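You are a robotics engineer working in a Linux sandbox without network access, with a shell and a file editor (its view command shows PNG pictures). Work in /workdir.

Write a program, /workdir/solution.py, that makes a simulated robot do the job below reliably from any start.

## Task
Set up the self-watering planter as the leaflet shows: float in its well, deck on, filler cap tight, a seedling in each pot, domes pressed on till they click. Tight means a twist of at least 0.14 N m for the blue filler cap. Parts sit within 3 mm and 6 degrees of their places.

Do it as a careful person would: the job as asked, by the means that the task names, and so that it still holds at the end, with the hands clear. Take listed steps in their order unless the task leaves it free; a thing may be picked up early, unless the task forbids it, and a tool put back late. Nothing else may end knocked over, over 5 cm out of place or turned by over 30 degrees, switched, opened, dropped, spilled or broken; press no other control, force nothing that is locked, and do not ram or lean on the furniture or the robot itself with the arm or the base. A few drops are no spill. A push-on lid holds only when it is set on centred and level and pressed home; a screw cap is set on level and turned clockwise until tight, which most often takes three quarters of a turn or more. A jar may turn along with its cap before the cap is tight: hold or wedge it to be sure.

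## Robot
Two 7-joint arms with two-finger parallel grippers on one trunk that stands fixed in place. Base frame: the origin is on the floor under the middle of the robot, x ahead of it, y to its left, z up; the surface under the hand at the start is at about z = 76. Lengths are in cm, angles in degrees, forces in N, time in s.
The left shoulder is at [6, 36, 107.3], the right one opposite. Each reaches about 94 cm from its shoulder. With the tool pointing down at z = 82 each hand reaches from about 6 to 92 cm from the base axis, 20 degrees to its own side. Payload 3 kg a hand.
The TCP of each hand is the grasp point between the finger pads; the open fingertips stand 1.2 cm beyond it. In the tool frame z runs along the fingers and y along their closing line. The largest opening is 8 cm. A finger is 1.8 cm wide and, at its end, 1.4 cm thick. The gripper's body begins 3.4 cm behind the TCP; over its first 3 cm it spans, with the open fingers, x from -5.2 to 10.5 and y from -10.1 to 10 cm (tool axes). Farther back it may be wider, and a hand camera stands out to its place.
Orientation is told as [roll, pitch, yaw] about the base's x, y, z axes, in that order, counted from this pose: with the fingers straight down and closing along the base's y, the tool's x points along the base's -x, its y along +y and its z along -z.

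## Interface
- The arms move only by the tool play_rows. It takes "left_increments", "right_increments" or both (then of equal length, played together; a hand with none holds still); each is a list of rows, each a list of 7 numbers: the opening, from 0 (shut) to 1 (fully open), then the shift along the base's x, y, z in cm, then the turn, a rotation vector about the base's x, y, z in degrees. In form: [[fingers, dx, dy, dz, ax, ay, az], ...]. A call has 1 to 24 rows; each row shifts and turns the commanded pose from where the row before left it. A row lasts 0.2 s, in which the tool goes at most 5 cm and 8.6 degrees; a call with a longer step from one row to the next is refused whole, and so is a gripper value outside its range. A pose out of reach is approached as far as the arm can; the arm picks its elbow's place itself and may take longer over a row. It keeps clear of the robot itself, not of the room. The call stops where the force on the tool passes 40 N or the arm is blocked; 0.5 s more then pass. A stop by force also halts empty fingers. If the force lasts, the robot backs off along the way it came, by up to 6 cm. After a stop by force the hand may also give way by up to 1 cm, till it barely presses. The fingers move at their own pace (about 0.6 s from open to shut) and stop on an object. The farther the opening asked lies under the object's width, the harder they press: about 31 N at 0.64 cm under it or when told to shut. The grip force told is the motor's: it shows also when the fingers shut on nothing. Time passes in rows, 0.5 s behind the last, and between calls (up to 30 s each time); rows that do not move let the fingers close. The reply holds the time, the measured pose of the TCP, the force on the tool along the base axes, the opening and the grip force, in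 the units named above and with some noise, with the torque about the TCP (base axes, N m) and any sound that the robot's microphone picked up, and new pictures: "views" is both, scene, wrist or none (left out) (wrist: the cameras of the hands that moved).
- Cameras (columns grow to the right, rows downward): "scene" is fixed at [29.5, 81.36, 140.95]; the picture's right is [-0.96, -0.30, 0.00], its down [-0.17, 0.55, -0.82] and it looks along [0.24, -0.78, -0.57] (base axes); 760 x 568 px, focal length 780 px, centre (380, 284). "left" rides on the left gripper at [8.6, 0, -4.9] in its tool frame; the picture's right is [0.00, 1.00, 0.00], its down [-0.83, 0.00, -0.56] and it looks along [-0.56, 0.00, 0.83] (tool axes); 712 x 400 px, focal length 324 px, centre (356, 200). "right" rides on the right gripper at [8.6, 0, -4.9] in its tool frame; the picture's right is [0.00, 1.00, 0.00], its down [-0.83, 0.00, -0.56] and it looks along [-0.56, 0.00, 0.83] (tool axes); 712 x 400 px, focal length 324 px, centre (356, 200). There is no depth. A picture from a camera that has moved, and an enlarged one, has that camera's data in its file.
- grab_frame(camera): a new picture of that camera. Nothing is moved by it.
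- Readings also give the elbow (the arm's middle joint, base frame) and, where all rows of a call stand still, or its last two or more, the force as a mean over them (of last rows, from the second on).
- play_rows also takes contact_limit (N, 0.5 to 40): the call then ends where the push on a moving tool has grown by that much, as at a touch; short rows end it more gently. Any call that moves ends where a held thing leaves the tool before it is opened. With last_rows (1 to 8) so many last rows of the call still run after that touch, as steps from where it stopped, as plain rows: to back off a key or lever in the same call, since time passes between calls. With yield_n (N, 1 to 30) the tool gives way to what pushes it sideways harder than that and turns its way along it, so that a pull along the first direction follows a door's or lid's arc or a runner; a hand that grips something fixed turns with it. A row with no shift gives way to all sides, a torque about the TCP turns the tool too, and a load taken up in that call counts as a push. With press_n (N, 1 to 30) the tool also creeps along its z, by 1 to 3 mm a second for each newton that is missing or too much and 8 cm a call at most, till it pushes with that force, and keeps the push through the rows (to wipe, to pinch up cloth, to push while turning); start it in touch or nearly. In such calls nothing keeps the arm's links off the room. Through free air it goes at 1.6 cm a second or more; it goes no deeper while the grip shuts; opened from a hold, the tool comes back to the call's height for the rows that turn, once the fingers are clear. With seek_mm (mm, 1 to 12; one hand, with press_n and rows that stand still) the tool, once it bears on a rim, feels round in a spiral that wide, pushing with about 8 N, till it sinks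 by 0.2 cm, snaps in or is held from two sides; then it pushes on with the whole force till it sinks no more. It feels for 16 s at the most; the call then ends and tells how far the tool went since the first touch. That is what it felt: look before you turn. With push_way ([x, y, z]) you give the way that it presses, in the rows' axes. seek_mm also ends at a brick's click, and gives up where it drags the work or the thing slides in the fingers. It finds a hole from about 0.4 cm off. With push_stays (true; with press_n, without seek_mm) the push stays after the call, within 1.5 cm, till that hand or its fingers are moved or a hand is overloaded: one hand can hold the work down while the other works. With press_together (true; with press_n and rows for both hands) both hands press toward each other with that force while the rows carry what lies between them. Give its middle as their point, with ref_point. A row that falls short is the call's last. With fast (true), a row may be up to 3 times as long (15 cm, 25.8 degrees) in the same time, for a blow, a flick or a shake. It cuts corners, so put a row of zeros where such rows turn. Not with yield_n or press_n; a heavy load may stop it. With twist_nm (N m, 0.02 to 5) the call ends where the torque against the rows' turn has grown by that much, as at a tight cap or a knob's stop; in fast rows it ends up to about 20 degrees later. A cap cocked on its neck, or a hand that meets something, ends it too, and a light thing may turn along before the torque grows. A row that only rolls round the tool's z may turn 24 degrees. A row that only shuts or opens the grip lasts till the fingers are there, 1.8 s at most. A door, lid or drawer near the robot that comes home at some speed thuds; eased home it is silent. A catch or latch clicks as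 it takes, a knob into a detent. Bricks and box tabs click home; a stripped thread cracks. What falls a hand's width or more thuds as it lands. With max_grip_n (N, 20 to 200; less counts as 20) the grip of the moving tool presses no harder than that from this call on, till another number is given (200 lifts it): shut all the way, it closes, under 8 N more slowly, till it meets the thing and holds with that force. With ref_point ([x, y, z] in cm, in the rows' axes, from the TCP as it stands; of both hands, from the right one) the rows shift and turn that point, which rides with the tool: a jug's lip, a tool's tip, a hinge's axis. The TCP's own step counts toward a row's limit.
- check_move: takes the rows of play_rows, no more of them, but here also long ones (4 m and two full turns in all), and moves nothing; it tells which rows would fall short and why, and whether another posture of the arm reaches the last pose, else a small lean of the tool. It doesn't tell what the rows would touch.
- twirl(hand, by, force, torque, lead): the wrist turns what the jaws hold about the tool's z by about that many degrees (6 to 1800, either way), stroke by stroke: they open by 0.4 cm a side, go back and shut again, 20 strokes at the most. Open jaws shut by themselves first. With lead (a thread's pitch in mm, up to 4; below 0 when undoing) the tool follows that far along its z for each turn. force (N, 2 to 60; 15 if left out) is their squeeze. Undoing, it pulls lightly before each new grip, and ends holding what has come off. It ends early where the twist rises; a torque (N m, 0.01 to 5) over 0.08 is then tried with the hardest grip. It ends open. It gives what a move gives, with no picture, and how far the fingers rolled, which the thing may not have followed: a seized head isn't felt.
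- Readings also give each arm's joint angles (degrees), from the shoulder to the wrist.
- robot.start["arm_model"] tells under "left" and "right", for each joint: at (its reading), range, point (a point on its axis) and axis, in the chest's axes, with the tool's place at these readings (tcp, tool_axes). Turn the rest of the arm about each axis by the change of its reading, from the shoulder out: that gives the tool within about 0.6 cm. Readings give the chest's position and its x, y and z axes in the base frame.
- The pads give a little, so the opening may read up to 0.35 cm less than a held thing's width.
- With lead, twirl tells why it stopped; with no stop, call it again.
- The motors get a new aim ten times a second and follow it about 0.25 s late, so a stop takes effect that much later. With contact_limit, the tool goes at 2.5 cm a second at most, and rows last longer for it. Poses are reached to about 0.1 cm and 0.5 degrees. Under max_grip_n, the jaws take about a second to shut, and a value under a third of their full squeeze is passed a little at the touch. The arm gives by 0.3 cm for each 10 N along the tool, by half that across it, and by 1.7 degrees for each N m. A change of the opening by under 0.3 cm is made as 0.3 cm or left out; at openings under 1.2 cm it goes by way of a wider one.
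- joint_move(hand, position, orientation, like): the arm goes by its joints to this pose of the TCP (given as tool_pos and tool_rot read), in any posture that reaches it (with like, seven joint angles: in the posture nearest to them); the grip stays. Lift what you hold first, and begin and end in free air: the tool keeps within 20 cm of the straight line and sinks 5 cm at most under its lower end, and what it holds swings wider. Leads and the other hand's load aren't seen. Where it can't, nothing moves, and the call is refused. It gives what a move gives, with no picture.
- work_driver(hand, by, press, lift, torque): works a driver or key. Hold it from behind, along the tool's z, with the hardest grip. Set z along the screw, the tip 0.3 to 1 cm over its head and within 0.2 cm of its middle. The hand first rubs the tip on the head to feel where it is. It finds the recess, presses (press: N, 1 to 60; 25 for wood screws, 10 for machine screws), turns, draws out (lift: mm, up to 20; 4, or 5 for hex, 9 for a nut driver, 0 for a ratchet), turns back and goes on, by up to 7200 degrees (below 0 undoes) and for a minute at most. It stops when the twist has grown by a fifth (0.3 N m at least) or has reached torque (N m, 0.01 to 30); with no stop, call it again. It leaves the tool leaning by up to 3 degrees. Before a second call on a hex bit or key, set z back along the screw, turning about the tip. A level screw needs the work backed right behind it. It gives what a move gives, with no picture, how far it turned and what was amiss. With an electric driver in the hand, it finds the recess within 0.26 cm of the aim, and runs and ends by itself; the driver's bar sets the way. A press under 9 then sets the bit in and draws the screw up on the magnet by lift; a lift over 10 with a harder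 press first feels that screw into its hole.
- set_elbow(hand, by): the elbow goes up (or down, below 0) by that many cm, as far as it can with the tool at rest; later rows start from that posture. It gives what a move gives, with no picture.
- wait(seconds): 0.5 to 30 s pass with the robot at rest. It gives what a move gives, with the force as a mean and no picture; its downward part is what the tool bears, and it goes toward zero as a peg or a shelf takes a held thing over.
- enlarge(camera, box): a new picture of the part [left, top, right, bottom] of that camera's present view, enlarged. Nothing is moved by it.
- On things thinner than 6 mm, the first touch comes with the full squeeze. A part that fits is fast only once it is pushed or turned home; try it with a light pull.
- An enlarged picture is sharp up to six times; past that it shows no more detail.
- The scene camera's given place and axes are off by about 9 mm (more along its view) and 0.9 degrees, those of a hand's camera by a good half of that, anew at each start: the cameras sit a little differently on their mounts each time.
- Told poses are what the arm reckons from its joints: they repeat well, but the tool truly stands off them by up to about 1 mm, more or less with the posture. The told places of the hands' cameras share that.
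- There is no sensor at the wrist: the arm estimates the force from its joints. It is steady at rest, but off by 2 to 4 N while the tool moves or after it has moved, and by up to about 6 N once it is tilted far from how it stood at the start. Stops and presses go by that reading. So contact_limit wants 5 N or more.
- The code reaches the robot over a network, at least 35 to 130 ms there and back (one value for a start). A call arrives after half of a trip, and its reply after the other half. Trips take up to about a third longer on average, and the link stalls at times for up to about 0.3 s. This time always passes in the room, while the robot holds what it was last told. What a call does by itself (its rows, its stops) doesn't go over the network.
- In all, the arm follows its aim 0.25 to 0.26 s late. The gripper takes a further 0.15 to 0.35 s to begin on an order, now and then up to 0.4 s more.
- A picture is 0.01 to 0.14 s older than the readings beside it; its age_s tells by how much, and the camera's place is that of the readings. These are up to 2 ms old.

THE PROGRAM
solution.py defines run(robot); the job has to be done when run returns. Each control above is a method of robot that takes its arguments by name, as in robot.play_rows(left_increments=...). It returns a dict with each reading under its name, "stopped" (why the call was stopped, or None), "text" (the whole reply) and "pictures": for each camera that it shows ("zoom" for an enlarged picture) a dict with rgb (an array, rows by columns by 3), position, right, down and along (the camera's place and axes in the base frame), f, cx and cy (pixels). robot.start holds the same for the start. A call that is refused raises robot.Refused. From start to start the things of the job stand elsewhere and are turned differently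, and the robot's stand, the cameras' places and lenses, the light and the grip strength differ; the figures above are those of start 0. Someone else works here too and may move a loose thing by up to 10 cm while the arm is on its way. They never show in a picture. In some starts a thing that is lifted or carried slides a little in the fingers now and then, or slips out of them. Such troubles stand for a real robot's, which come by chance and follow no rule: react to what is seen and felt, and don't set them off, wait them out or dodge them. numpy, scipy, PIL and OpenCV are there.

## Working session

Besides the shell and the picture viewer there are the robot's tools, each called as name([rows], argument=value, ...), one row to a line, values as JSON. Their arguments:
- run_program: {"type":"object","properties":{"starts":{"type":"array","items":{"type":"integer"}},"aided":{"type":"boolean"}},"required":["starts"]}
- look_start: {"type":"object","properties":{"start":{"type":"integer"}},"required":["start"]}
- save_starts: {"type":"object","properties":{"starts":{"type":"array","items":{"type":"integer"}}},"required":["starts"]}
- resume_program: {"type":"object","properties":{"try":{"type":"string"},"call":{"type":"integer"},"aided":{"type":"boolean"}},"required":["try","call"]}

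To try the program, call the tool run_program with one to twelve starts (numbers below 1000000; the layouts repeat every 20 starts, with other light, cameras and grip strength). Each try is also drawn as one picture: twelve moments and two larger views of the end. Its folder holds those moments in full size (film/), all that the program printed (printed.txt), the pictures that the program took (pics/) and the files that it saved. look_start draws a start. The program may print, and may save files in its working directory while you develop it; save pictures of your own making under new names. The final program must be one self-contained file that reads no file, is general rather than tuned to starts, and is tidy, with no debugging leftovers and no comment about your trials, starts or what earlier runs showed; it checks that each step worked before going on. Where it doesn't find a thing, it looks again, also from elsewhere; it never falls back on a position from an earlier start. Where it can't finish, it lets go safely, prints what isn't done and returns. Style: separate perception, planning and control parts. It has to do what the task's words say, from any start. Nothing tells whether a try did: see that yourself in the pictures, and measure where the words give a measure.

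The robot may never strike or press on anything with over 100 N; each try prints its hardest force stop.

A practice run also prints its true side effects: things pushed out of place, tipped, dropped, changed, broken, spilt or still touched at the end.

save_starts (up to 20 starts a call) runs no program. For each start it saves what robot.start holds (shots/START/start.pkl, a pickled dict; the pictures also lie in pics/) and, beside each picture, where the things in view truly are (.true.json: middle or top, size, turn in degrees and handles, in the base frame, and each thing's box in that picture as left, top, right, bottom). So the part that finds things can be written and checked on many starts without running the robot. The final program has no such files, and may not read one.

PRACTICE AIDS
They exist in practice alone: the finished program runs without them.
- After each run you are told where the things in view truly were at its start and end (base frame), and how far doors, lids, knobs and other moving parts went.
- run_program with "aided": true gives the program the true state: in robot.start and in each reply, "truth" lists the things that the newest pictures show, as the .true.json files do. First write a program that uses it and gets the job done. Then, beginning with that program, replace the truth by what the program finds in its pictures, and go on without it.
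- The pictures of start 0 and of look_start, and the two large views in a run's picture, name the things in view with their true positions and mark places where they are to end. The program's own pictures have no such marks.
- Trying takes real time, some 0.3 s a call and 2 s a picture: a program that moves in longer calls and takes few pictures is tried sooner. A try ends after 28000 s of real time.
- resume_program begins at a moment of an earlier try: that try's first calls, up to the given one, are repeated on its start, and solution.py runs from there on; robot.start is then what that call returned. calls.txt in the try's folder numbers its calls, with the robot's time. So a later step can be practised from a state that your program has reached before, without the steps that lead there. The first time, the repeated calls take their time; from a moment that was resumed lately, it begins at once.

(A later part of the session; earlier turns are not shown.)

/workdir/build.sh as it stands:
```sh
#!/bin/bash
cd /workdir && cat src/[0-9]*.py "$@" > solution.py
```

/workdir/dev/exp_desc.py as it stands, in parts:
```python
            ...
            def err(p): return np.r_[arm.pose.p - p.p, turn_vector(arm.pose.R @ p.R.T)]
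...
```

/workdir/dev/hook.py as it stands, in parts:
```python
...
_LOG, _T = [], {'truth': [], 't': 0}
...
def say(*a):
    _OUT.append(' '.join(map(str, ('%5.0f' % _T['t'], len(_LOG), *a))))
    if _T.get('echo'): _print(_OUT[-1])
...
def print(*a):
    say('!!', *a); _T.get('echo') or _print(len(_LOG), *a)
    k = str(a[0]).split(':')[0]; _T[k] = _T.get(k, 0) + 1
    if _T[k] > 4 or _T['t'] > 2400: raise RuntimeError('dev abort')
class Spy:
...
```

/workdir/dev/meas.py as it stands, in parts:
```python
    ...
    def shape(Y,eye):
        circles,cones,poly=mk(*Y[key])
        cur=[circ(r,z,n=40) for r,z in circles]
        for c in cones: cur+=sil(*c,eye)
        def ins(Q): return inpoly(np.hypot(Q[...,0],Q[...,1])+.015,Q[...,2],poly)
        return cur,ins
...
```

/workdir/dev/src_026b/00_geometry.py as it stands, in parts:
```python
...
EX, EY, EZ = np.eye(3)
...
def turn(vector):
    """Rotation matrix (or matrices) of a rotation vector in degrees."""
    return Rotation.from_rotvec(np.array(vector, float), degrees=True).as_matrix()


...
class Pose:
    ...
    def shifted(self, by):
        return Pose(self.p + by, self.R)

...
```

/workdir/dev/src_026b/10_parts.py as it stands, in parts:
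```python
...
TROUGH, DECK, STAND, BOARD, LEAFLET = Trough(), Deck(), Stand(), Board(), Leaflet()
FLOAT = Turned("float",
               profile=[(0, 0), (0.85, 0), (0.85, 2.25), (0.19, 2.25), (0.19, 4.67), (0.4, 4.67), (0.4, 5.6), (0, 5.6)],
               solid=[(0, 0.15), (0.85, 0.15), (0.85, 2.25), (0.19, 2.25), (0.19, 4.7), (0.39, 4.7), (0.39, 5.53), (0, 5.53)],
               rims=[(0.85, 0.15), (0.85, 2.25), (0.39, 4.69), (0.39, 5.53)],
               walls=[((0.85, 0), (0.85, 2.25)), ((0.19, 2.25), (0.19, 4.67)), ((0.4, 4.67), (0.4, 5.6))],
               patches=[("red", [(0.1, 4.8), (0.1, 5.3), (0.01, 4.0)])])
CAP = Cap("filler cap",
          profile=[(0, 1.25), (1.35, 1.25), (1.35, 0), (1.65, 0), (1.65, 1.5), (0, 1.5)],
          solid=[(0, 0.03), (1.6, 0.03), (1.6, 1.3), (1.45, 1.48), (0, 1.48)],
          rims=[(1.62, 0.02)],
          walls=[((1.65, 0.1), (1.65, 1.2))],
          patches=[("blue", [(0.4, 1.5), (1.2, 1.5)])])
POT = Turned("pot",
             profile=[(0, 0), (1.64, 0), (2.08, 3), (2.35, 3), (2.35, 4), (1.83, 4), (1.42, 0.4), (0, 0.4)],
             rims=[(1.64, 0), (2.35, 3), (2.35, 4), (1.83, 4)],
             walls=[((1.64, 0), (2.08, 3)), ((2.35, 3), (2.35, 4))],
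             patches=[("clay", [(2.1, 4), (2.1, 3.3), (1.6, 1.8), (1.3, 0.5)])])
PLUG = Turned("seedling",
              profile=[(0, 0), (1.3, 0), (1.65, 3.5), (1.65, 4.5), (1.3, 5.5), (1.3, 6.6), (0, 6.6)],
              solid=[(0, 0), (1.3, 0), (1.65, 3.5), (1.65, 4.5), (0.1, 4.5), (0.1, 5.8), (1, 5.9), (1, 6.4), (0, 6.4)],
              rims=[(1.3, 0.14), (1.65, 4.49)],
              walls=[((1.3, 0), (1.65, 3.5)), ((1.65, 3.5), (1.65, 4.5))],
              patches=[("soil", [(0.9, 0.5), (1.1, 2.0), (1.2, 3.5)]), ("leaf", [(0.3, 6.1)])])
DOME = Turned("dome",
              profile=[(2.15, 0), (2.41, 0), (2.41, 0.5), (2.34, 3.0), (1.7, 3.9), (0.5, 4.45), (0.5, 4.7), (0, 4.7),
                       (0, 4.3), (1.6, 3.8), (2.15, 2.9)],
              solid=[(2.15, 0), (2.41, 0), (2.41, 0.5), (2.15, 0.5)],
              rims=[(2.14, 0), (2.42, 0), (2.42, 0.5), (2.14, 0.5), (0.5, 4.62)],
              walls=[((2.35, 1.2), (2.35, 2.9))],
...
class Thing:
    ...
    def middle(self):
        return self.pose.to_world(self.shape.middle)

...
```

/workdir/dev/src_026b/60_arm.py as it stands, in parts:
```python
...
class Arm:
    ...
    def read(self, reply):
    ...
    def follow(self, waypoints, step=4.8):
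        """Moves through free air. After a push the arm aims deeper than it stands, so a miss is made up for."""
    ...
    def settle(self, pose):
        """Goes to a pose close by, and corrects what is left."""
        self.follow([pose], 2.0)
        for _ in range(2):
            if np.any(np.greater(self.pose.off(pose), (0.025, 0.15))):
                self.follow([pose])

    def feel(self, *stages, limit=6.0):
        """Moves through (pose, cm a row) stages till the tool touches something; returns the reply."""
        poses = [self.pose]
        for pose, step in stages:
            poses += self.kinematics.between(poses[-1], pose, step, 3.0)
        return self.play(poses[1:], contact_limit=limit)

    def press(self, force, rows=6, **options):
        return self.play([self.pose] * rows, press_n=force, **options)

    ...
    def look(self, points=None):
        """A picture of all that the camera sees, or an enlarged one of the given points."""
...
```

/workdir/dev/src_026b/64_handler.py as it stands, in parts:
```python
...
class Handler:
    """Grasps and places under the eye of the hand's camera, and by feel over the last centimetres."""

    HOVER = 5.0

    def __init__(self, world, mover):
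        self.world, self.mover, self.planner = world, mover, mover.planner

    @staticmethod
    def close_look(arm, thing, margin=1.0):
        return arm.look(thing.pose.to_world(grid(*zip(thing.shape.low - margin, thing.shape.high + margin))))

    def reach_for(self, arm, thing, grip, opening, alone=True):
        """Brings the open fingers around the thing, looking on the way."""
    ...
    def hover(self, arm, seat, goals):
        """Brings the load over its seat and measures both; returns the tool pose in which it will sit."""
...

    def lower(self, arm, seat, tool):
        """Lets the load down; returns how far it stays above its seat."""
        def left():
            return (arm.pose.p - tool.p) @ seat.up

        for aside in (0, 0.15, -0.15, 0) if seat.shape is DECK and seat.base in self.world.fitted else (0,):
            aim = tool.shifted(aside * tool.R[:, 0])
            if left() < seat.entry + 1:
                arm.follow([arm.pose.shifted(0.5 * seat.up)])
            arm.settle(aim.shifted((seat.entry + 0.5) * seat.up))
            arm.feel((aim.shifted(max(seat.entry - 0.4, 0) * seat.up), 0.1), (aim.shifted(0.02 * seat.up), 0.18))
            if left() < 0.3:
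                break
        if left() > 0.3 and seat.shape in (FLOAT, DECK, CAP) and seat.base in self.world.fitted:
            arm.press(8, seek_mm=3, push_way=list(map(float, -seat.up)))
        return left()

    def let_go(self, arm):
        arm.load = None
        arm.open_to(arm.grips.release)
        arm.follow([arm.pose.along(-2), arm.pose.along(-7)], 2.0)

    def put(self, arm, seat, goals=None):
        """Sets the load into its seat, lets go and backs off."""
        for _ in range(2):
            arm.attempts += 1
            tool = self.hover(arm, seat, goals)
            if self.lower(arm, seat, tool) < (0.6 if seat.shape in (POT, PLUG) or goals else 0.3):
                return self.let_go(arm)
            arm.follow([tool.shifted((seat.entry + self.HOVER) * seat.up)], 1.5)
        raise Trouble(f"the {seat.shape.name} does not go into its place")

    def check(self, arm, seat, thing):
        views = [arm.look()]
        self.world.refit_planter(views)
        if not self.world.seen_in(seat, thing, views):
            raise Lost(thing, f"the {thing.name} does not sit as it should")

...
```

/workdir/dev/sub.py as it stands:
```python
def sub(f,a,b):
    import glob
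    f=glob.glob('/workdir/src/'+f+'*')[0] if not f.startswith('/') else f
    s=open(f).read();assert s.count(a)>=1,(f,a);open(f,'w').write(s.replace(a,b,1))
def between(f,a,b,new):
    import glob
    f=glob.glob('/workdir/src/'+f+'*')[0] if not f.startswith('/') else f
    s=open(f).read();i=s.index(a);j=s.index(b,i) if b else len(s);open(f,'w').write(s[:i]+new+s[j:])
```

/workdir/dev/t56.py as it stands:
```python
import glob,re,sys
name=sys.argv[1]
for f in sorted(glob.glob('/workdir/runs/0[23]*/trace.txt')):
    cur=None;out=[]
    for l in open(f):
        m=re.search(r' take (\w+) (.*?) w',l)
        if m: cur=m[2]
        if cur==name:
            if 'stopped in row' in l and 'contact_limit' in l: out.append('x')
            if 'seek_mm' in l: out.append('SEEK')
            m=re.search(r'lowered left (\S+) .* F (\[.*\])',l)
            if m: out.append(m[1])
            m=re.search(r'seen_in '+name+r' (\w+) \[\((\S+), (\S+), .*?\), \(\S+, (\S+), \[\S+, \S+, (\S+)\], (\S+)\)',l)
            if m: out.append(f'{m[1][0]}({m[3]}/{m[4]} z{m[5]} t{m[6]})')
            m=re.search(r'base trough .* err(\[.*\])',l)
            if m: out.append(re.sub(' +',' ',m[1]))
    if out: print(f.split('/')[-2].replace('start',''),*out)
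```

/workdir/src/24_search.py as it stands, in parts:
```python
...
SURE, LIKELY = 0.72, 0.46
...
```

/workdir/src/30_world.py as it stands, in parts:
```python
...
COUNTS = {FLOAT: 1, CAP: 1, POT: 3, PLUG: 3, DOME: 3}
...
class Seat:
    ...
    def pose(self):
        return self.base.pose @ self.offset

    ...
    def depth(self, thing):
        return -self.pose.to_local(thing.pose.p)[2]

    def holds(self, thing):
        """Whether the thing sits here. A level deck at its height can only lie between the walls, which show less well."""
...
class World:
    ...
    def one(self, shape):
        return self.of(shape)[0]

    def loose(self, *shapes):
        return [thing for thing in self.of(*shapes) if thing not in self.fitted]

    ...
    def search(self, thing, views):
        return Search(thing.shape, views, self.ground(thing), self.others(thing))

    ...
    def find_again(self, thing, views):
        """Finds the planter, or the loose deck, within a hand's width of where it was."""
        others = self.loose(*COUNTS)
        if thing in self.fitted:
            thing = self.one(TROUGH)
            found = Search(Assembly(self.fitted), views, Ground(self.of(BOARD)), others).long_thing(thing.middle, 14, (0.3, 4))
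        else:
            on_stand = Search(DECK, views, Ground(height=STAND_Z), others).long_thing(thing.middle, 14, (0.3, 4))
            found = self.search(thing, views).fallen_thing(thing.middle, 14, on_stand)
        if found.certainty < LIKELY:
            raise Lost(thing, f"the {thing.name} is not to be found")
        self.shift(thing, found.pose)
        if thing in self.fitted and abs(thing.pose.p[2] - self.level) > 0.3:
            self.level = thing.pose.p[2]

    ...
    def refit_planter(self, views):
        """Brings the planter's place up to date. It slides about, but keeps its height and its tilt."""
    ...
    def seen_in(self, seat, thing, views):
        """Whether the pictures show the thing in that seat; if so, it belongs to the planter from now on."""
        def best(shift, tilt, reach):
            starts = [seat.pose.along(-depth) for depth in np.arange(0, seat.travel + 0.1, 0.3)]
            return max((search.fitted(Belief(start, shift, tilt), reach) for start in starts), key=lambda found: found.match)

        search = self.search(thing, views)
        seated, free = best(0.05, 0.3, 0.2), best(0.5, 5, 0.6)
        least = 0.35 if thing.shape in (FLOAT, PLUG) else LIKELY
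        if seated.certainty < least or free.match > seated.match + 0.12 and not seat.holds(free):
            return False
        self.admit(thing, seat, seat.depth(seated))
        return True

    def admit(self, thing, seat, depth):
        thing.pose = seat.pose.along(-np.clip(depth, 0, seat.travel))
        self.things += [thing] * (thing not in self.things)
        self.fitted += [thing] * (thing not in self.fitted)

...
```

```bash
cd /workdir && awk '$2>=184 && $2<=262' runs/027_start74/trace.txt | sed 's/the force on the tool changed by as much as was asked//' | cut -c1-230; awk '$2>=345 && $2<=375' runs/027_start73/trace.txt | cut -c1-230
```

```text
  277 184   planter ['0.86', '0.61']  err[ 0.01 -0.05 -0.07] tilt 0.1/0 yaw0.4
  277 184   seen_in deck True [(0.82, 0.84, [0.03, -0.02, 0.0], 0.3), (0.82, 0.84, [0.05, -0.03, 0.0], 0.4)]
  277 184 == screw the filler cap tight
  277 184 take right filler cap w3.3 cost 4.5 [ 56.7 -24.3  78.8] y-45 l[7. 7.] -> [49.9  4.5 83.9] tilt 0>0
  288 189   refit filler cap 1 s0.77 m0.74 n1 [ 56.62 -24.21  77.86] t0  err[ 0.02 -0.01  0.06] tilt 0.0/0
  293 192   refit filler cap 1 s0.73 m0.69 n1 [ 56.62 -24.17  77.88] t0  err[0.02 0.03 0.08] tilt 0.0/0
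  293 192   refit filler cap 2 s0.81 m0.79 n1 [ 56.61 -24.18  77.9 ] t0  err[0.01 0.02 0.1 ] tilt 0.0/0
  308 202   held filler cap m0.62 slid [ 0.02 -0.05  0.03] [-0.   -0.01 -0.  ]  err[-0.03  0.07  0.07] tilt 0.3/0
  308 203   planter ['0.83', '0.83']  err[ 0.01  0.08 -0.06] tilt 0.1/0 yaw0.5
  308 203   base deck ['0.77'] [50.7 -5.7 83.4]  err[ 0. -0.  0.] tilt 0.1/0 yaw0.6
  315 207    play_rows {'contact_limit': 6.0} stopped in row 9 (right hand):  [49.97, 4.58, 86.19] [0.6, -1.3, -0.5]
  335 209    play_rows {'press_n': 8, 'seek_mm': 3, 'push_way': [-0.0017641655611332213, 0.0004379830277474924, -0.9999983479440058]} the right tool went since the first touch: [-0.42, -0.21, -0.21] [49.56, 4.39, 85.4] [-5.6, -4.9
  335 209   lowered left -0.18 off [-0.37 -0.23 -0.18] F [-5.6 -4.9  6.1] op 3.21 dq 9
  339 212 !! To screw the filler cap tight: the planter is no longer where it was seen.
  360 225   found again trough  [51.63 -5.85 80.  ] 102  err[0.03 0.05 0.  ] tilt 0.7/0 yaw-0.2
  377 231    play_rows {'contact_limit': 6.0} stopped in row 10 (right hand):  [54.21, -17.73, 84.15] [-1.5, -1.4, 0.9]
  384 236   refit filler cap 1 s0.76 m0.73 n1 [49.5   4.37 84.6 ] t1  err[ 0.   -0.03 -0.  ] tilt 0.7/0
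  390 239   refit filler cap 1 s0.75 m0.72 n1 [49.47  4.39 84.65] t1  err[-0.03 -0.01  0.05] tilt 0.7/0
  390 239   refit filler cap 2 s0.82 m0.79 n1 [49.47  4.38 84.68] t1  err[-0.03 -0.02  0.08] tilt 0.7/0
  418 245    twirl {'hand': 'left', 'by': 360, 'force': 25, 'torque': 0.25, 'lead': 3} fingers rolled: 360.0 / strokes: 3 [49.37, 4.32, 85.06] [1.0, 1.3, 0.3]
  456 246    twirl {'hand': 'left', 'by': 360, 'force': 25, 'torque': 0.25, 'lead': 3} fingers rolled: 313.0 / strokes: 4 / stopped: the twist at the wrist rose to the torque asked for [49.38, 4.3, 84.94] [0.5, 3.1, -0.6]
  462 251   planter ['0.74', '0.74']  err[ 0.03 -0.04 -0.07] tilt 0.7/0 yaw0.3
  462 251   seen_in filler cap True [(0.76, 0.73, [0.04, 0.01, -0.53], 0.2), (0.78, 0.75, [0.16, -0.06, -0.35], 2.9)]
  462 251 == put pot 1 in
  462 251 take right pot w4.7 cost 3.6 [56.6 21.2 81.4] y15 l[ 0. -0.] -> [ 53.5 -14.5  79.8] tilt 0>1
  474 255   unwound left [ -9. -40. -20. 152. -14.  67. -20.]
  477 259   refit pot 1 s0.78 m0.79 n1 [56.6  21.21 79.03] t0  err[ 0.1   0.01 -0.07] tilt 0.0/0
  482 262   refit pot 1 s0.77 m0.78 n1 [56.58 21.2  79.05] t0  err[ 0.08 -0.   -0.05] tilt 0.0/0
  482 262   refit pot 2 s0.81 m0.82 n1 [56.59 21.2  79.06] t0  err[ 0.09  0.   -0.04] tilt 0.0/0
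  583 354   held seedling m0.71 slid [-0.03 -0.03 -0.04] [ 0.02 -0.04 -0.  ]  err[ 0.08  0.08 -0.07] tilt 0.1/0
  583 355   planter ['0.80']  err[-0.03 -0.07  0.  ] tilt 0.0/0 yaw-0.0
  583 355   base pot ['0.74'] [56.08 -3.37 81.9 ]  err[-0.02  0.03  0.  ] tilt 0.0/0
  594 360   lowered left -0.09 off [-0.04  0.04 -0.09] F [0.7 0.8 0.9] op 3.19 dq 9
  598 363   planter ['0.82']  err[-0.04 -0.09  0.  ] tilt 0.0/0 yaw-0.1
  598 363   seen_in seedling False [(0.43, 0.41, [0.0, -0.06, -0.04], 0.1), (0.59, 0.62, [0.08, -0.14, 0.52], 8.2)]
  598 363 !! To put seedling 1 in: the seedling does not sit as it should.
  616 374   unwound right [-17. -39. -14. 153.  -9.  66. -24.]
```

```bash
cd /workdir && python - <<'E'
exec(open('/workdir/dev/sub.py').read())
between('64','    def lower(self','    def let_go','''    def lower(self, arm, seat, tool):
        """Lets the load down, in small circles where it meets a rim; returns how far it stays above its seat."""
        def above(height, aside=0.0):
            return tool.shifted(max(height, 0.02) * seat.up + aside)

        def left():
            return (arm.pose.p - tool.p) @ seat.up

        arm.settle(above(seat.entry + 0.5))
        arm.feel((above(seat.entry - 0.4), 0.1), (above(0), 0.18))
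        if seat.base in self.world.fitted:
            rim = left()
            if rim > (0.17 if seat.shape is DECK else 0.3):
                circles = [above(rim - 0.28 * share, 0.15 * turn(720 * share * EZ)[0]) for share in np.linspace(0, 1, 17)]
                arm.follow([above(rim + 0.3)])
                arm.feel(*((pose, 0.15) for pose in (*circles, above(0))), limit=10)
            if left() > 0.3 and seat.shape in (FLOAT, CAP):
                arm.press(8, seek_mm=3, push_way=(-seat.up).tolist())
        return left()

''')
between('30','        least = 0.35 if thing','    def admit','''        found = free if free.match > seated.match + 0.12 else seated
        if found.certainty < (0.35 if thing.shape in (FLOAT, PLUG) else LIKELY) or not seat.holds(found):
            return False
        self.admit(thing, seat, seat.depth(found))
        return True

''')
sub('30','''        others = self.loose(*COUNTS)
        if thing in self.fitted:''','''        others = [other for other in self.loose(DECK, *COUNTS) if other is not thing]
        if thing in self.fitted:''')
sub('64','''        views = [arm.look()]
        self.world.refit_planter(views)
''','''        views = [arm.look()]
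        if thing.shape is not DECK:
            self.world.refit_planter(views)
''')
E
cat > dev/exp_off.py <<'E'

_put = Handler.put
def put(self, arm, seat, goals=None):
    if not goals and seat.shape in (FLOAT, DECK, CAP):
        for k in range(6 if seat.shape is DECK else 3):
            tool = self.hover(arm, seat, goals)
            off = (0.2 if seat.shape is DECK else 0.17) * turn((k * (60 if seat.shape is DECK else 120) + arm.pose.p[0] * 0 + _T.setdefault('ph', self.world.one(BOARD).middle[1] * 3)) * EZ)[0]
            say('== OFFSET', seat.shape.name, off)
            self.lower(arm, seat, tool.shifted(off))
            arm.follow([arm.pose.shifted((seat.entry + 1) * seat.up), tool.shifted((seat.entry + self.HOVER) * seat.up)], 1.0)
    _put(self, arm, seat, goals)
    if seat.shape is CAP and not goals: raise RuntimeError('dev abort')
Handler.put = put
E
./build.sh dev/hook.py dev/exp_off.py; python -c "import solution"
```

```text
(no output)
```

run_program(starts=[69,63,79], aided=true)

```text
start 69: the program ran to its end; ended at 580 s after 368 calls; force stops 0; side effects: sow cap is still touched; picture: runs/030_start69/film.png
truly, at the start (base frame, cm): white planter trough middle [49.9, -4.4, 79.9], turned -140.0 degrees; cork float middle [77.9, -13.4, 78.8], turned 48.0 degrees; green planter deck middle [67.3, 0.0, 79.3], turned -90.0 degrees; small clay pot middle [54.3, 26.2, 79.1], turned -90.0 degrees; basil seedling plug middle [55.4, 20.0, 80.4], turned -40.0 degrees; small clay pot middle [61.2, 29.2, 79.1], turned 31.0 degrees; basil seedling plug middle [63.0, 20.2, 80.4], turned -6.0 degrees; small clay pot middle [68.7, 26.2, 79.1], turned -90.0 degrees; basil seedling plug middle [68.7, 19.0, 80.4], turned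 -90.0 degrees; clear dome middle [52.6, -26.5, 79.4], turned -15.0 degrees; clear dome middle [76.8, -23.1, 78.3], turned -27.0 degrees; clear dome middle [66.5, -24.2, 79.4], turned -95.0 degrees; blue filler cap middle [57.0, -18.8, 77.8], turned -90.0 degrees; planter leaflet middle [81.4, 20.6, 89.3], turned -90.0 degrees; coffee pot middle [62.0, -41.3, 80.5], turned 90.0 degrees; potting work board middle [61.5, 0.0, 77.1], turned -90.0 degrees
truly, at the end (base frame, cm): white planter trough middle [55.3, -1.5, 80.0], turned -90.0 degrees; cork float middle [55.3, -12.0, 80.7], turned -174.0 degrees; green planter deck middle [58.0, -13.6, 107.4], turned 99.0 degrees; small clay pot middle [54.3, 26.2, 79.1], turned -90.0 degrees; basil seedling plug middle [55.4, 20.0, 80.4], turned -40.0 degrees; small clay pot middle [61.2, 29.2, 79.1], turned 31.0 degrees; basil seedling plug middle [63.0, 20.2, 80.4], turned -6.0 degrees; small clay pot middle [68.7, 26.2, 79.1], turned -90.0 degrees; basil seedling plug middle [68.7, 19.0, 80.4], turned -90.0 degrees; clear dome middle [52.6, -26.5, 79.4], turned -15.0 degrees; clear dome middle [76.8, -23.1, 78.3], turned -27.0 degrees; clear dome middle [66.5, -24.2, 79.4], turned -95.0 degrees; blue filler cap middle [56.2, -3.3, 108.2], turned 105.0 degrees; soda stand head middle [88.0, -8.0, 114.5], slid to 0.0 (shut 0.0, open 15.0); potting work board middle [61.5, 0.0, 77.1], turned -90.0 degrees; lighter trigger middle [56.5, 65.6, 78.8], slid to -0.0 (shut 0.0, open 0.3)
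truly, parts that move: lighter trigger slides from 0 (shut) to 3 (open) mm: -0 at the start, -0 to -0 on the way, -0 at the end; soda stand head slides from 0 (shut) to 150 (open) mm: 0 at the start, 0 to 0 on the way, 0 at the end; soda siphon stand gas button slides from 0 (shut) to 6 (open) mm: -0 at the start, -0 to -0 on the way, -0 at the end; coffee mill crank turns from 0 (shut) to 360 (open) degrees: 0 at the start, 0 to 0 on the way, 0 at the end
316 To screw the filler cap tight: the planter is no longer where it was seen.
329 To screw the filler cap tight: the trough is not to be found.
342 To screw the filler cap tight: the trough is not to be found.
355 To screw the filler cap tight: the trough is not to be found.
368 To screw the filler cap tight: the trough is not to be found.
dev abort
calls 368 pictures 94 sim 580 real 700 cpu 65

start 63: the program ran to its end; ended at 534 s after 350 calls; force stops 0; side effects: sow cap is still touched; picture: runs/030_start63/film.png
truly, at the start (base frame, cm): white planter trough middle [56.1, -10.3, 80.0], turned -90.0 degrees; cork float middle [74.8, -14.1, 78.8], turned 162.0 degrees; green planter deck middle [67.1, -10.2, 79.3], turned -90.0 degrees; small clay pot middle [53.2, 18.3, 79.1], turned -19.0 degrees; basil seedling plug middle [54.0, 8.7, 80.4], turned -90.0 degrees; small clay pot middle [61.1, 16.0, 79.1], turned -90.0 degrees; basil seedling plug middle [61.2, 8.8, 80.4], turned -90.0 degrees; small clay pot middle [68.3, 16.0, 79.1], turned -90.0 degrees; basil seedling plug middle [68.4, 8.8, 80.4], turned -90.0 degrees; clear dome middle [56.1, -32.5, 79.4], turned -23.0 degrees; clear dome middle [64.6, -31.8, 79.4], turned -121.0 degrees; clear dome middle [73.9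, -33.8, 78.9], turned -160.0 degrees; blue filler cap middle [73.8, -22.3, 76.7], turned 101.0 degrees; planter leaflet middle [81.4, 10.6, 89.3], turned -90.0 degrees; coffee pot middle [62.0, -51.3, 80.5], turned 90.0 degrees; table candle middle [76.0, 48.0, 80.2], turned 90.0 degrees
truly, at the end (base frame, cm): white planter trough middle [56.0, -9.9, 80.0], turned -90.0 degrees; cork float middle [56.1, -20.3, 80.7], turned -107.0 degrees; green planter deck middle [48.3, -17.5, 107.1], turned 29.0 degrees; small clay pot middle [53.2, 18.4, 79.1], turned -19.0 degrees; basil seedling plug middle [53.9, 8.9, 80.4], turned -89.0 degrees; small clay pot middle [61.1, 16.1, 79.1], turned -90.0 degrees; basil seedling plug middle [61.1, 9.0, 80.4], turned -89.0 degrees; small clay pot middle [68.3, 16.2, 79.1], turned -90.0 degrees; basil seedling plug middle [68.3, 9.1, 80.4], turned -89.0 degrees; clear dome middle [56.1, -32.3, 79.4], turned -23.0 degrees; clear dome middle [64.6, -31.6, 79.4], turned -121.0 degrees; clear dome middle [74.0, -33.8, 78.8], turned -162.0 degrees; blue filler cap middle [57.0, -11.9, 108.4], turned -139.0 degrees; soda stand head middle [88.0, -18.0, 114.5], slid to 0.0 (shut 0.0, open 15.0); soda siphon stand gas button middle [88.0, -18.0, 117.0], slid to -0.0 (shut 0.0, open 0.6); potting work board middle [61.2, -10.0, 77.1], turned -90.0 degrees
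truly, parts that move: lighter trigger slides from 0 (shut) to 3 (open) mm: -0 at the start, -0 to -0 on the way, -0 at the end; soda stand head slides from 0 (shut) to 150 (open) mm: 0 at the start, 0 to 0 on the way, 0 at the end; coffee mill crank turns from 0 (shut) to 360 (open) degrees: 0 at the start, 0 to 0 on the way, 0 at the end; soda siphon stand gas button slides from 0 (shut) to 6 (open) mm: -0 at the start, -0 to -0 on the way, -0 at the end
298 To screw the filler cap tight: the planter is no longer where it was seen.
311 To screw the filler cap tight: the trough is not to be found.
324 To screw the filler cap tight: the trough is not to be found.
337 To screw the filler cap tight: the trough is not to be found.
350 To screw the filler cap tight: the trough is not to be found.
dev abort
calls 350 pictures 89 sim 534 real 666 cpu 63

start 79: the program ran to its end; ended at 527 s after 340 calls; force stops 0; side effects: none; picture: runs/030_start79/film.png
truly, at the start (base frame, cm): white planter trough middle [64.6, 3.3, 80.0], turned 86.0 degrees; cork float middle [80.2, -10.9, 79.9], turned 28.0 degrees; green planter deck middle [77.3, 10.0, 79.3], turned -90.0 degrees; small clay pot middle [69.8, 22.6, 79.1], turned -104.0 degrees; basil seedling plug middle [63.0, 28.1, 80.4], turned -146.0 degrees; small clay pot middle [71.5, 36.2, 79.1], turned -90.0 degrees; basil seedling plug middle [64.0, 46.1, 77.6], turned 178.0 degrees; small clay pot middle [78.7, 36.2, 79.1], turned -90.0 degrees; basil seedling plug middle [70.3, 29.2, 80.4], turned 45.0 degrees; clear dome middle [64.3, -16.2, 79.4], turned -90.0 degrees; clear dome middle [71.5, -16.2, 79.4], turned -90.0 degrees; clear dome middle [86.9, -12.3, 78.3], turned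 175.0 degrees; blue filler cap middle [85.3, -2.9, 76.7], turned 62.0 degrees; coffee pot middle [72.0, -31.3, 80.5], turned 90.0 degrees; soda stand head middle [98.0, 2.0, 114.5], slid to 0.0 (shut 0.0, open 15.0); coffee mill crank middle [94.0, -43.3, 86.1], turned to 0.0 degrees (shut 0.0, open 360.0)
truly, at the end (base frame, cm): white planter trough middle [64.4, 3.1, 80.0], turned 86.0 degrees; cork float middle [65.3, 13.6, 80.7], turned 71.0 degrees; green planter deck middle [64.4, 3.2, 83.7], turned 86.0 degrees; small clay pot middle [69.8, 22.6, 79.1], turned -104.0 degrees; basil seedling plug middle [63.0, 28.1, 80.4], turned -146.0 degrees; small clay pot middle [71.5, 36.2, 79.1], turned -90.0 degrees; basil seedling plug middle [64.0, 46.1, 77.6], turned 178.0 degrees; small clay pot middle [78.7, 36.2, 79.1], turned -90.0 degrees; basil seedling plug middle [70.3, 29.2, 80.4], turned 45.0 degrees; clear dome middle [64.3, -16.2, 79.4], turned -90.0 degrees; clear dome middle [71.5, -16.2, 79.4], turned -90.0 degrees; clear dome middle [86.9, -12.3, 78.3], turned 175.0 degrees; blue filler cap middle [65.2, 13.6, 85.1], turned -166.0 degrees; potting work board middle [71.5, 10.0, 77.1], turned -90.0 degrees; planter leaflet middle [91.4, 30.6, 89.3], turned -90.0 degrees; soda bottle middle [97.0, -11.0, 85.7], turned 90.0 degrees
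truly, parts that move: soda stand head slides from 0 (shut) to 150 (open) mm: 0 at the start, 0 to 0 on the way, 0 at the end; coffee mill crank turns from 0 (shut) to 360 (open) degrees: 0 at the start, 0 to 0 on the way, 0 at the end
dev abort
calls 340 pictures 79 sim 527 real 624 cpu 39
```

```bash
cd /workdir && cat > dev/t59.py <<'E'
import glob,re,sys
for f in sorted(glob.glob(f'/workdir/runs/{sys.argv[1]}*/trace.txt')):
    print('\n'+f.split('/')[-2],end='');on=0
    for l in open(f):
        l=re.sub(' +',' ',l)
        if 'OFFSET' in l: print('\n ',l.split()[1],l.split('OFFSET')[1].strip(),end=' ');on=1
        if not on: continue
        if 'stopped in row' in l and 'contact_limit' in l: print('x'+re.search(r'row (\d+)',l)[1],end=' ')
        if 'seek_mm' in l: print('SEEK',end=' ')
        m=re.search(r'lowered left (\S+) .* F (\[.*\])',l)
        if m: print('left',m[1],m[2],end=' ')
        m=re.search(r'held .* err(\[.*\]) tilt (\S+)',l)
        if m: print('held',m[1],m[2],end=' ')
        m=re.search(r'base .* err(\[.*\])',l)
        if m: print('base',m[1],end=' ')
        if 'seen_in' in l: print('\n   ',l.strip()[:170],end='')
        if '!!' in l: break
E
python dev/t59.py 030
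```

```text
030_start63
  120 float [0.15 0.09 0. ] x10 left 0.02 [ 3. -1.1 1. ] held [-0.05 0.07 0.02] 0.2/1 base [-0.05 0.01 0.03] 
  133 float [ 0. -0.17 0. ] x9 left 0.05 [ 2.8 -0.7 1.2] held [-0.05 -0.05 0.11] 0.4/3 base [-0.03 0.04 0.03] 
  146 float [-0.15 0.08 0. ] x7 x21 SEEK left -0.00 [ 3. -0.6 0.8] held [ 0.02 -0.05 0.03] 0.1/1 base [-0.04 0.04 0.03] left 0.01 [ 3.1 -0.7 4.7] 
    251 168 seen_in float True [(0.54, 0.47, [-0.0, 0.03, -0.01], 0.1), (0.55, 0.49, [-0.13, 0.05, -0.09], 0.3)]held [-0.07 0.01 0.01] 0.2/0 base [-0.04 0.06 0.03] 
  189 deck [0.17 0.1 0. ] x13 left 0.05 [ 1. -1. 2.4] held [-0.01 -0.04 0.01] 0.2/1 base [0.02 0.02 0.03] 
  201 deck [ 0.17 -0.1 0. ] x14 left 0.32 [1.5 1.2 6.1] held [-0.08 0.05 -0.02] 0.2/2 base [0. 0.04 0.03] 
  213 deck [ 0. -0.2 0. ] x14 left 0.25 [2.5 1.6 3.3] held [-0. 0. 0.03] 0.3/2 base [0.03 0.03 0.03] 
  225 deck [-0.17 -0.1 0. ] x13 x20 left 0.38 [-0.1 1.7 2. ] held [0.02 0.04 0.04] 0.1/1 base [-0.06 0.01 0.03] 
  238 deck [-0.17 0.1 0. ] x14 left 0.04 [ 2.3 -1. 0.8] held [ 0.05 0.07 -0. ] 0.2/1 base [0.03 0.03 0.03] 
  250 deck [-0. 0.2 0. ] left 0.03 [ 2.1 0.6 -1.3] held [0.04 0.04 0.02] 0.2/2 base [-0.02 0.04 0.03] left 0.09 [5.6 1. 3.1] 
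    405 268 seen_in deck True [(0.76, 0.78, [-0.14, -0.07, -0.0], 0.5), (0.8, 0.83, [-0.23, -0.13, -0.01], 1.0)]held [-0.12 0.03 -0.01] 0.3/0 base [-0.05 -0.03 0.08] 
  286 filler cap [0.15 0.09 0. ] x9 left 0.06 [ 3.7 -2.3 0.4] held [-0.06 0.07 0.1 ] 0.1/1 
030_start69
  146 float [0.17 0. 0. ] x10 left 0.03 [ 1. -0.4 0.1] held [ 0. -0.01 0.01] 0.3/1 base [ 0.02 -0.04 0.01] 
  159 float [-0.08 -0.15 0. ] left 0.04 [ 0.6 -0.6 0.7] held [ 0.01 -0.08 0.07] 0.3/2 base [ 0.02 -0.05 0.01] 
  168 float [-0.09 0.15 0. ] x7 left 0.08 [ 1.2 -0.5 3.9] held [ 0.06 0.12 -0.04] 0.2/2 base [-0.02 -0.06 -0. ] left -0.02 [ 0.3 -1.1 0. ] 
    286 188 seen_in float True [(0.53, 0.46, [0.0, -0.02, -0.03], 0.0), (0.53, 0.47, [-0.26, -0.07, -0.29], 0.9)]held [-0.01 -0.06 -0.03] 0.1/0 base [-0.03 -0.11 -0.01] 
  209 deck [0.2 0. 0. ] x14 left -0.00 [-0.6 -0.9 0.2] held [-0.07 -0.07 0.01] 0.3/0 base [-0.01 -0.04 -0.01] 
  221 deck [ 0.1 -0.17 0. ] x13 left -0.05 [-1.1 -0.3 0.9] held [ 0. -0.11 0.01] 0.5/1 base [ 0.02 -0.11 -0.01] 
  233 deck [-0.1 -0.17 0. ] left -0.05 [ 1.6 0.5 -0.1] held [-0.05 -0.11 -0.04] 0.2/0 base [ 0.05 -0.1 -0.01] 
  244 deck [-0.2 -0. 0. ] x13 left 0.08 [ 3.1 -1. 3.5] held [-0.12 -0.12 -0.05] 1.7/2 base [ 0.03 -0.12 -0.02] 
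  256 deck [-0.1 0.17 0. ] left 0.03 [ 0.5 -1.2 0.7] held [-0.04 0.02 -0.07] 0.6/1 base [ 0.03 -0.11 -0.02] 
  267 deck [0.1 0.17 0. ] x13 left 0.05 [ 1.1 -0.1 -0.6] held [-0. -0.05 0.02] 0.8/1 base [-0.03 -0.01 -0.01] left 0.01 [ 0.3 -0.8 0.6] 
    444 286 seen_in deck True [(0.8, 0.81, [0.01, -0.0, -0.03], 0.0), (0.8, 0.82, [0.02, -0.01, -0.04], 0.1)]held [-0.03 -0.02 -0.02] 0.4/0 base [-0.06 -0.03 0.05] 
  304 filler cap [0.17 0. 0. ] x10 left -0.01 [ 0.4 -0.9 0.8] held [-0.02 -0.02 0.07] 7.4/0 
030_start79
  120 float [ 0.15 -0.08 0. ] x11 left 0.01 [-0.1 -0.9 0.8] held [ 0.05 -0.04 -0.02] 0.5/3 base [-0. 0.02 -0.02] 
  133 float [-0.15 -0.09 0. ] x10 x23 SEEK left -0.14 [-1.3 -0.7 -0.3] held [ 0.08 -0. -0.06] 0.1/0 base [-0. 0.04 -0.02] 
  148 float [-0. 0.17 0. ] x11 left -0.02 [-0.1 -0.2 -0.9] held [ 0.02 -0.05 -0.05] 0.2/2 base [-0.03 0.03 -0.03] left 0.04 [-0.7 -0.9 0.3] 
    250 168 seen_in float True [(0.63, 0.57, [0.04, -0.01, 0.02], 0.0), (0.65, 0.59, [0.25, -0.14, -0.18], 0.4)]held [-0.03 -0.02 0.01] 0.2/0 base [-0.03 0.03 -0.02] 
  189 deck [ 0.17 -0.1 0. ] x13 left 0.05 [-0.6 0.6 -0.1] held [-0.08 -0.06 -0.06] 0.3/1 base [-0.06 0.01 -0.03] 
  201 deck [ 0. -0.2 0. ] left 0.06 [ 0.3 1.4 -1.2] held [-0.04 -0.1 -0. ] 0.4/0 base [-0.05 -0.02 -0.02] 
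  212 deck [-0.17 -0.1 0. ] x14 left 0.04 [1. 2.3 1.1] held [-0.05 -0.09 -0.03] 2.1/2 base [-0.03 0.02 -0.05] 
  224 deck [-0.17 0.1 0. ] x14 left 0.06 [ 1.6 1.1 -0.5] held [-0.04 -0.06 -0.08] 0.2/0 base [-0.09 0.04 -0.03] 
  236 deck [-0. 0.2 0. ] x13 left 0.25 [0.6 4.7 6.6] held [ 0.01 -0. -0.07] 0.5/1 base [-0.09 0.03 -0.02] 
  248 deck [0.17 0.1 0. ] x14 left 0.35 [1.5 0.6 4.4] held [-0.01 -0.09 0. ] 0.4/2 base [-0.02 0.05 -0.02] x14 left 0.10 [0. 1.6 2.2] 
    413 270 seen_in deck True [(0.81, 0.83, [0.04, -0.03, 0.0], 0.4), (0.82, 0.84, [0.07, -0.05, 0.01], 0.6)]held [-0.04 -0. 0.12] 0.4/0 base [0.06 0.02 0.04] 
  294 filler cap [ 0.15 -0.08 0. ] x10 SEEK left -0.12 [-2.3 -3.3 -0.9] held [-0.01 -0.07 -0.05] 0.6/0 base [ 0.31 -0.43 -5.76] held [ 0.09 -0.1 -0.05] 0.3/0 base [-0.13 -0.01 -5.66] 
  312 filler cap [-0.15 -0.09 0. ] left 0.26 [-2.8 0.6 6. ] held [ 0.03 -0.06 -0.15] 0.5/1 base [-0.47 0.01 -5.66] 
  324 filler cap [-0. 0.17 0. ] x10 left 0.29 [-2.2 -1.2 0.9] held [ 0.05 -0.03 -0.15] 0.5/2 base [-0.05 -0.09 -5.47] left 0.30 [-3. -2.9 3.1] 
```

```bash
cd /workdir && python - <<'E'
exec(open('/workdir/dev/sub.py').read())
sub('64','''    HOVER = 5.0
''','''    HOVER = 5.0
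    SLACK = {FLOAT: 0.3, DECK: 0.19, CAP: 0.42, POT: 0.6, PLUG: 0.6, DOME: 0.3}  # a part this near its seat is in
''')
sub('64','''            if rim > (0.17 if seat.shape is DECK else 0.3):''','''            if rim > min(self.SLACK[seat.shape], 0.3):''')
sub('64','''            if left() > 0.3 and seat.shape in (FLOAT, CAP):''','''            if left() > self.SLACK[seat.shape] and seat.shape in (FLOAT, CAP):''')
sub('64','''        for _ in range(2):
            arm.attempts += 1''','''        for _ in range(2 if seat.shape.round else 4):
            arm.attempts += 1''')
sub('64','''(0.6 if seat.shape in (POT, PLUG) or goals else 0.3)''','''(0.6 if goals else self.SLACK[seat.shape])''')
E
grep -h "seen_in seedling" runs/02[2-7]*/trace.txt | python -c "
import sys,re,numpy as np
R=[]
for l in sys.stdin:
    a,b=eval(l[l.index('['):]);R.append((b[1]-a[1],a[0],a[1],b[1],b[2][2],b[3]))
R=np.array(sorted(R));np.set_printoptions(precision=2,suppress=True);print(len(R));print(R[-12:]);print(np.sort(np.maximum(R[:,1],R[:,2]-.08))[:12])"
for n in seedling pot dome "filler cap" float; do echo $n $(python dev/t56.py "$n" | grep -v ^030| sed 's/\[[^]]*\]//g; s/[TF]([^)]*)//g; s/^[0-9_]*//' | tr -s ' ' '\n' | grep -v '^$' | sort -g | awk '/^[xS]/{c[$1]++;next}{a[n++]=$1}END{printf "n=%d x=%d seek=%d: ",n,c["x"],c["SEEK"];for(i=0;i<3;i++)printf a[i]" ";printf "... ";for(i=n-8;i<n;i++)printf a[i]" "}'); done
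python dev/replay.py 027_start73 own quiet 363; sed -n 60,126p src/10_parts.py | grep -n -i -A12 "class Round\|class Plug" | head -5; grep -n -A7 "^PLUG" src/10_parts.py
```

```text
129
[[ 0.15  0.47  0.46  0.61  0.49  5.4 ]
 [ 0.16  0.14  0.27  0.43 -0.16  9.7 ]
 [ 0.16  0.44  0.42  0.58  0.31  4.6 ]
 [ 0.16  0.08  0.15  0.31 -0.37  8.6 ]
 [ 0.16  0.5   0.47  0.63  0.51  6.6 ]
 [ 0.18  0.06  0.11  0.29 -0.52  5.9 ]
 [ 0.18  0.45  0.45  0.63  0.53  7.9 ]
 [ 0.19  0.11  0.23  0.42 -0.21  5.8 ]
 [ 0.19  0.38  0.34  0.53  0.36  5.  ]
 [ 0.19  0.46  0.43  0.62  0.37  6.6 ]
 [ 0.21  0.43  0.41  0.62  0.52  8.2 ]
 [ 0.25  0.1   0.2   0.45 -0.25  6.5 ]]
[0.   0.06 0.08 0.11 0.12 0.15 0.15 0.18 0.19 0.24 0.26 0.38]
seedling n=70 x=2 seek=0: -0.09 -0.08 -0.08 ... 0.04 0.04 0.06 0.08 0.10 0.19 0.19 0.26
pot n=74 x=3 seek=0: -0.04 -0.03 -0.02 ... 0.12 0.12 0.12 0.14 0.14 0.14 0.18 0.42
dome n=62 x=62 seek=0: -0.07 -0.06 -0.05 ... 0.08 0.08 0.09 0.09 0.10 0.11 0.13 0.21
filler cap n=24 x=32 seek=8: -0.18 -0.17 -0.16 ... 0.03 0.03 0.03 0.04 0.05 0.05 0.14 0.27
float n=25 x=6 seek=4: -0.44 -0.13 -0.04 ... 0.03 0.04 0.05 0.06 0.06 0.07 0.16 1.79
256:PLUG = Turned("seedling",
257-              profile=[(0, 0), (1.3, 0), (1.65, 3.5), (1.65, 4.5), (1.3, 5.5), (1.3, 6.6), (0, 6.6)],
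258-              solid=[(0, 0), (1.3, 0), (1.65, 3.5), (1.65, 4.5), (0.1, 4.5), (0.1, 5.8), (1, 5.9), (1, 6.4), (0, 6.4)],
259-              rims=[(1.3, 0.14), (1.65, 4.49)],
260-              walls=[((1.3, 0), (1.65, 3.5)), ((1.65, 3.5), (1.65, 4.5))],
261-              patches=[("soil", [(0.9, 0.5), (1.1, 2.0), (1.2, 3.5)]), ("leaf", [(0.3, 6.1)])])
262-DOME = Turned("dome",
263-              profile=[(2.15, 0), (2.41, 0), (2.41, 0.5), (2.34, 3.0), (1.7, 3.9), (0.5, 4.45), (0.5, 4.7), (0, 4.7),
```

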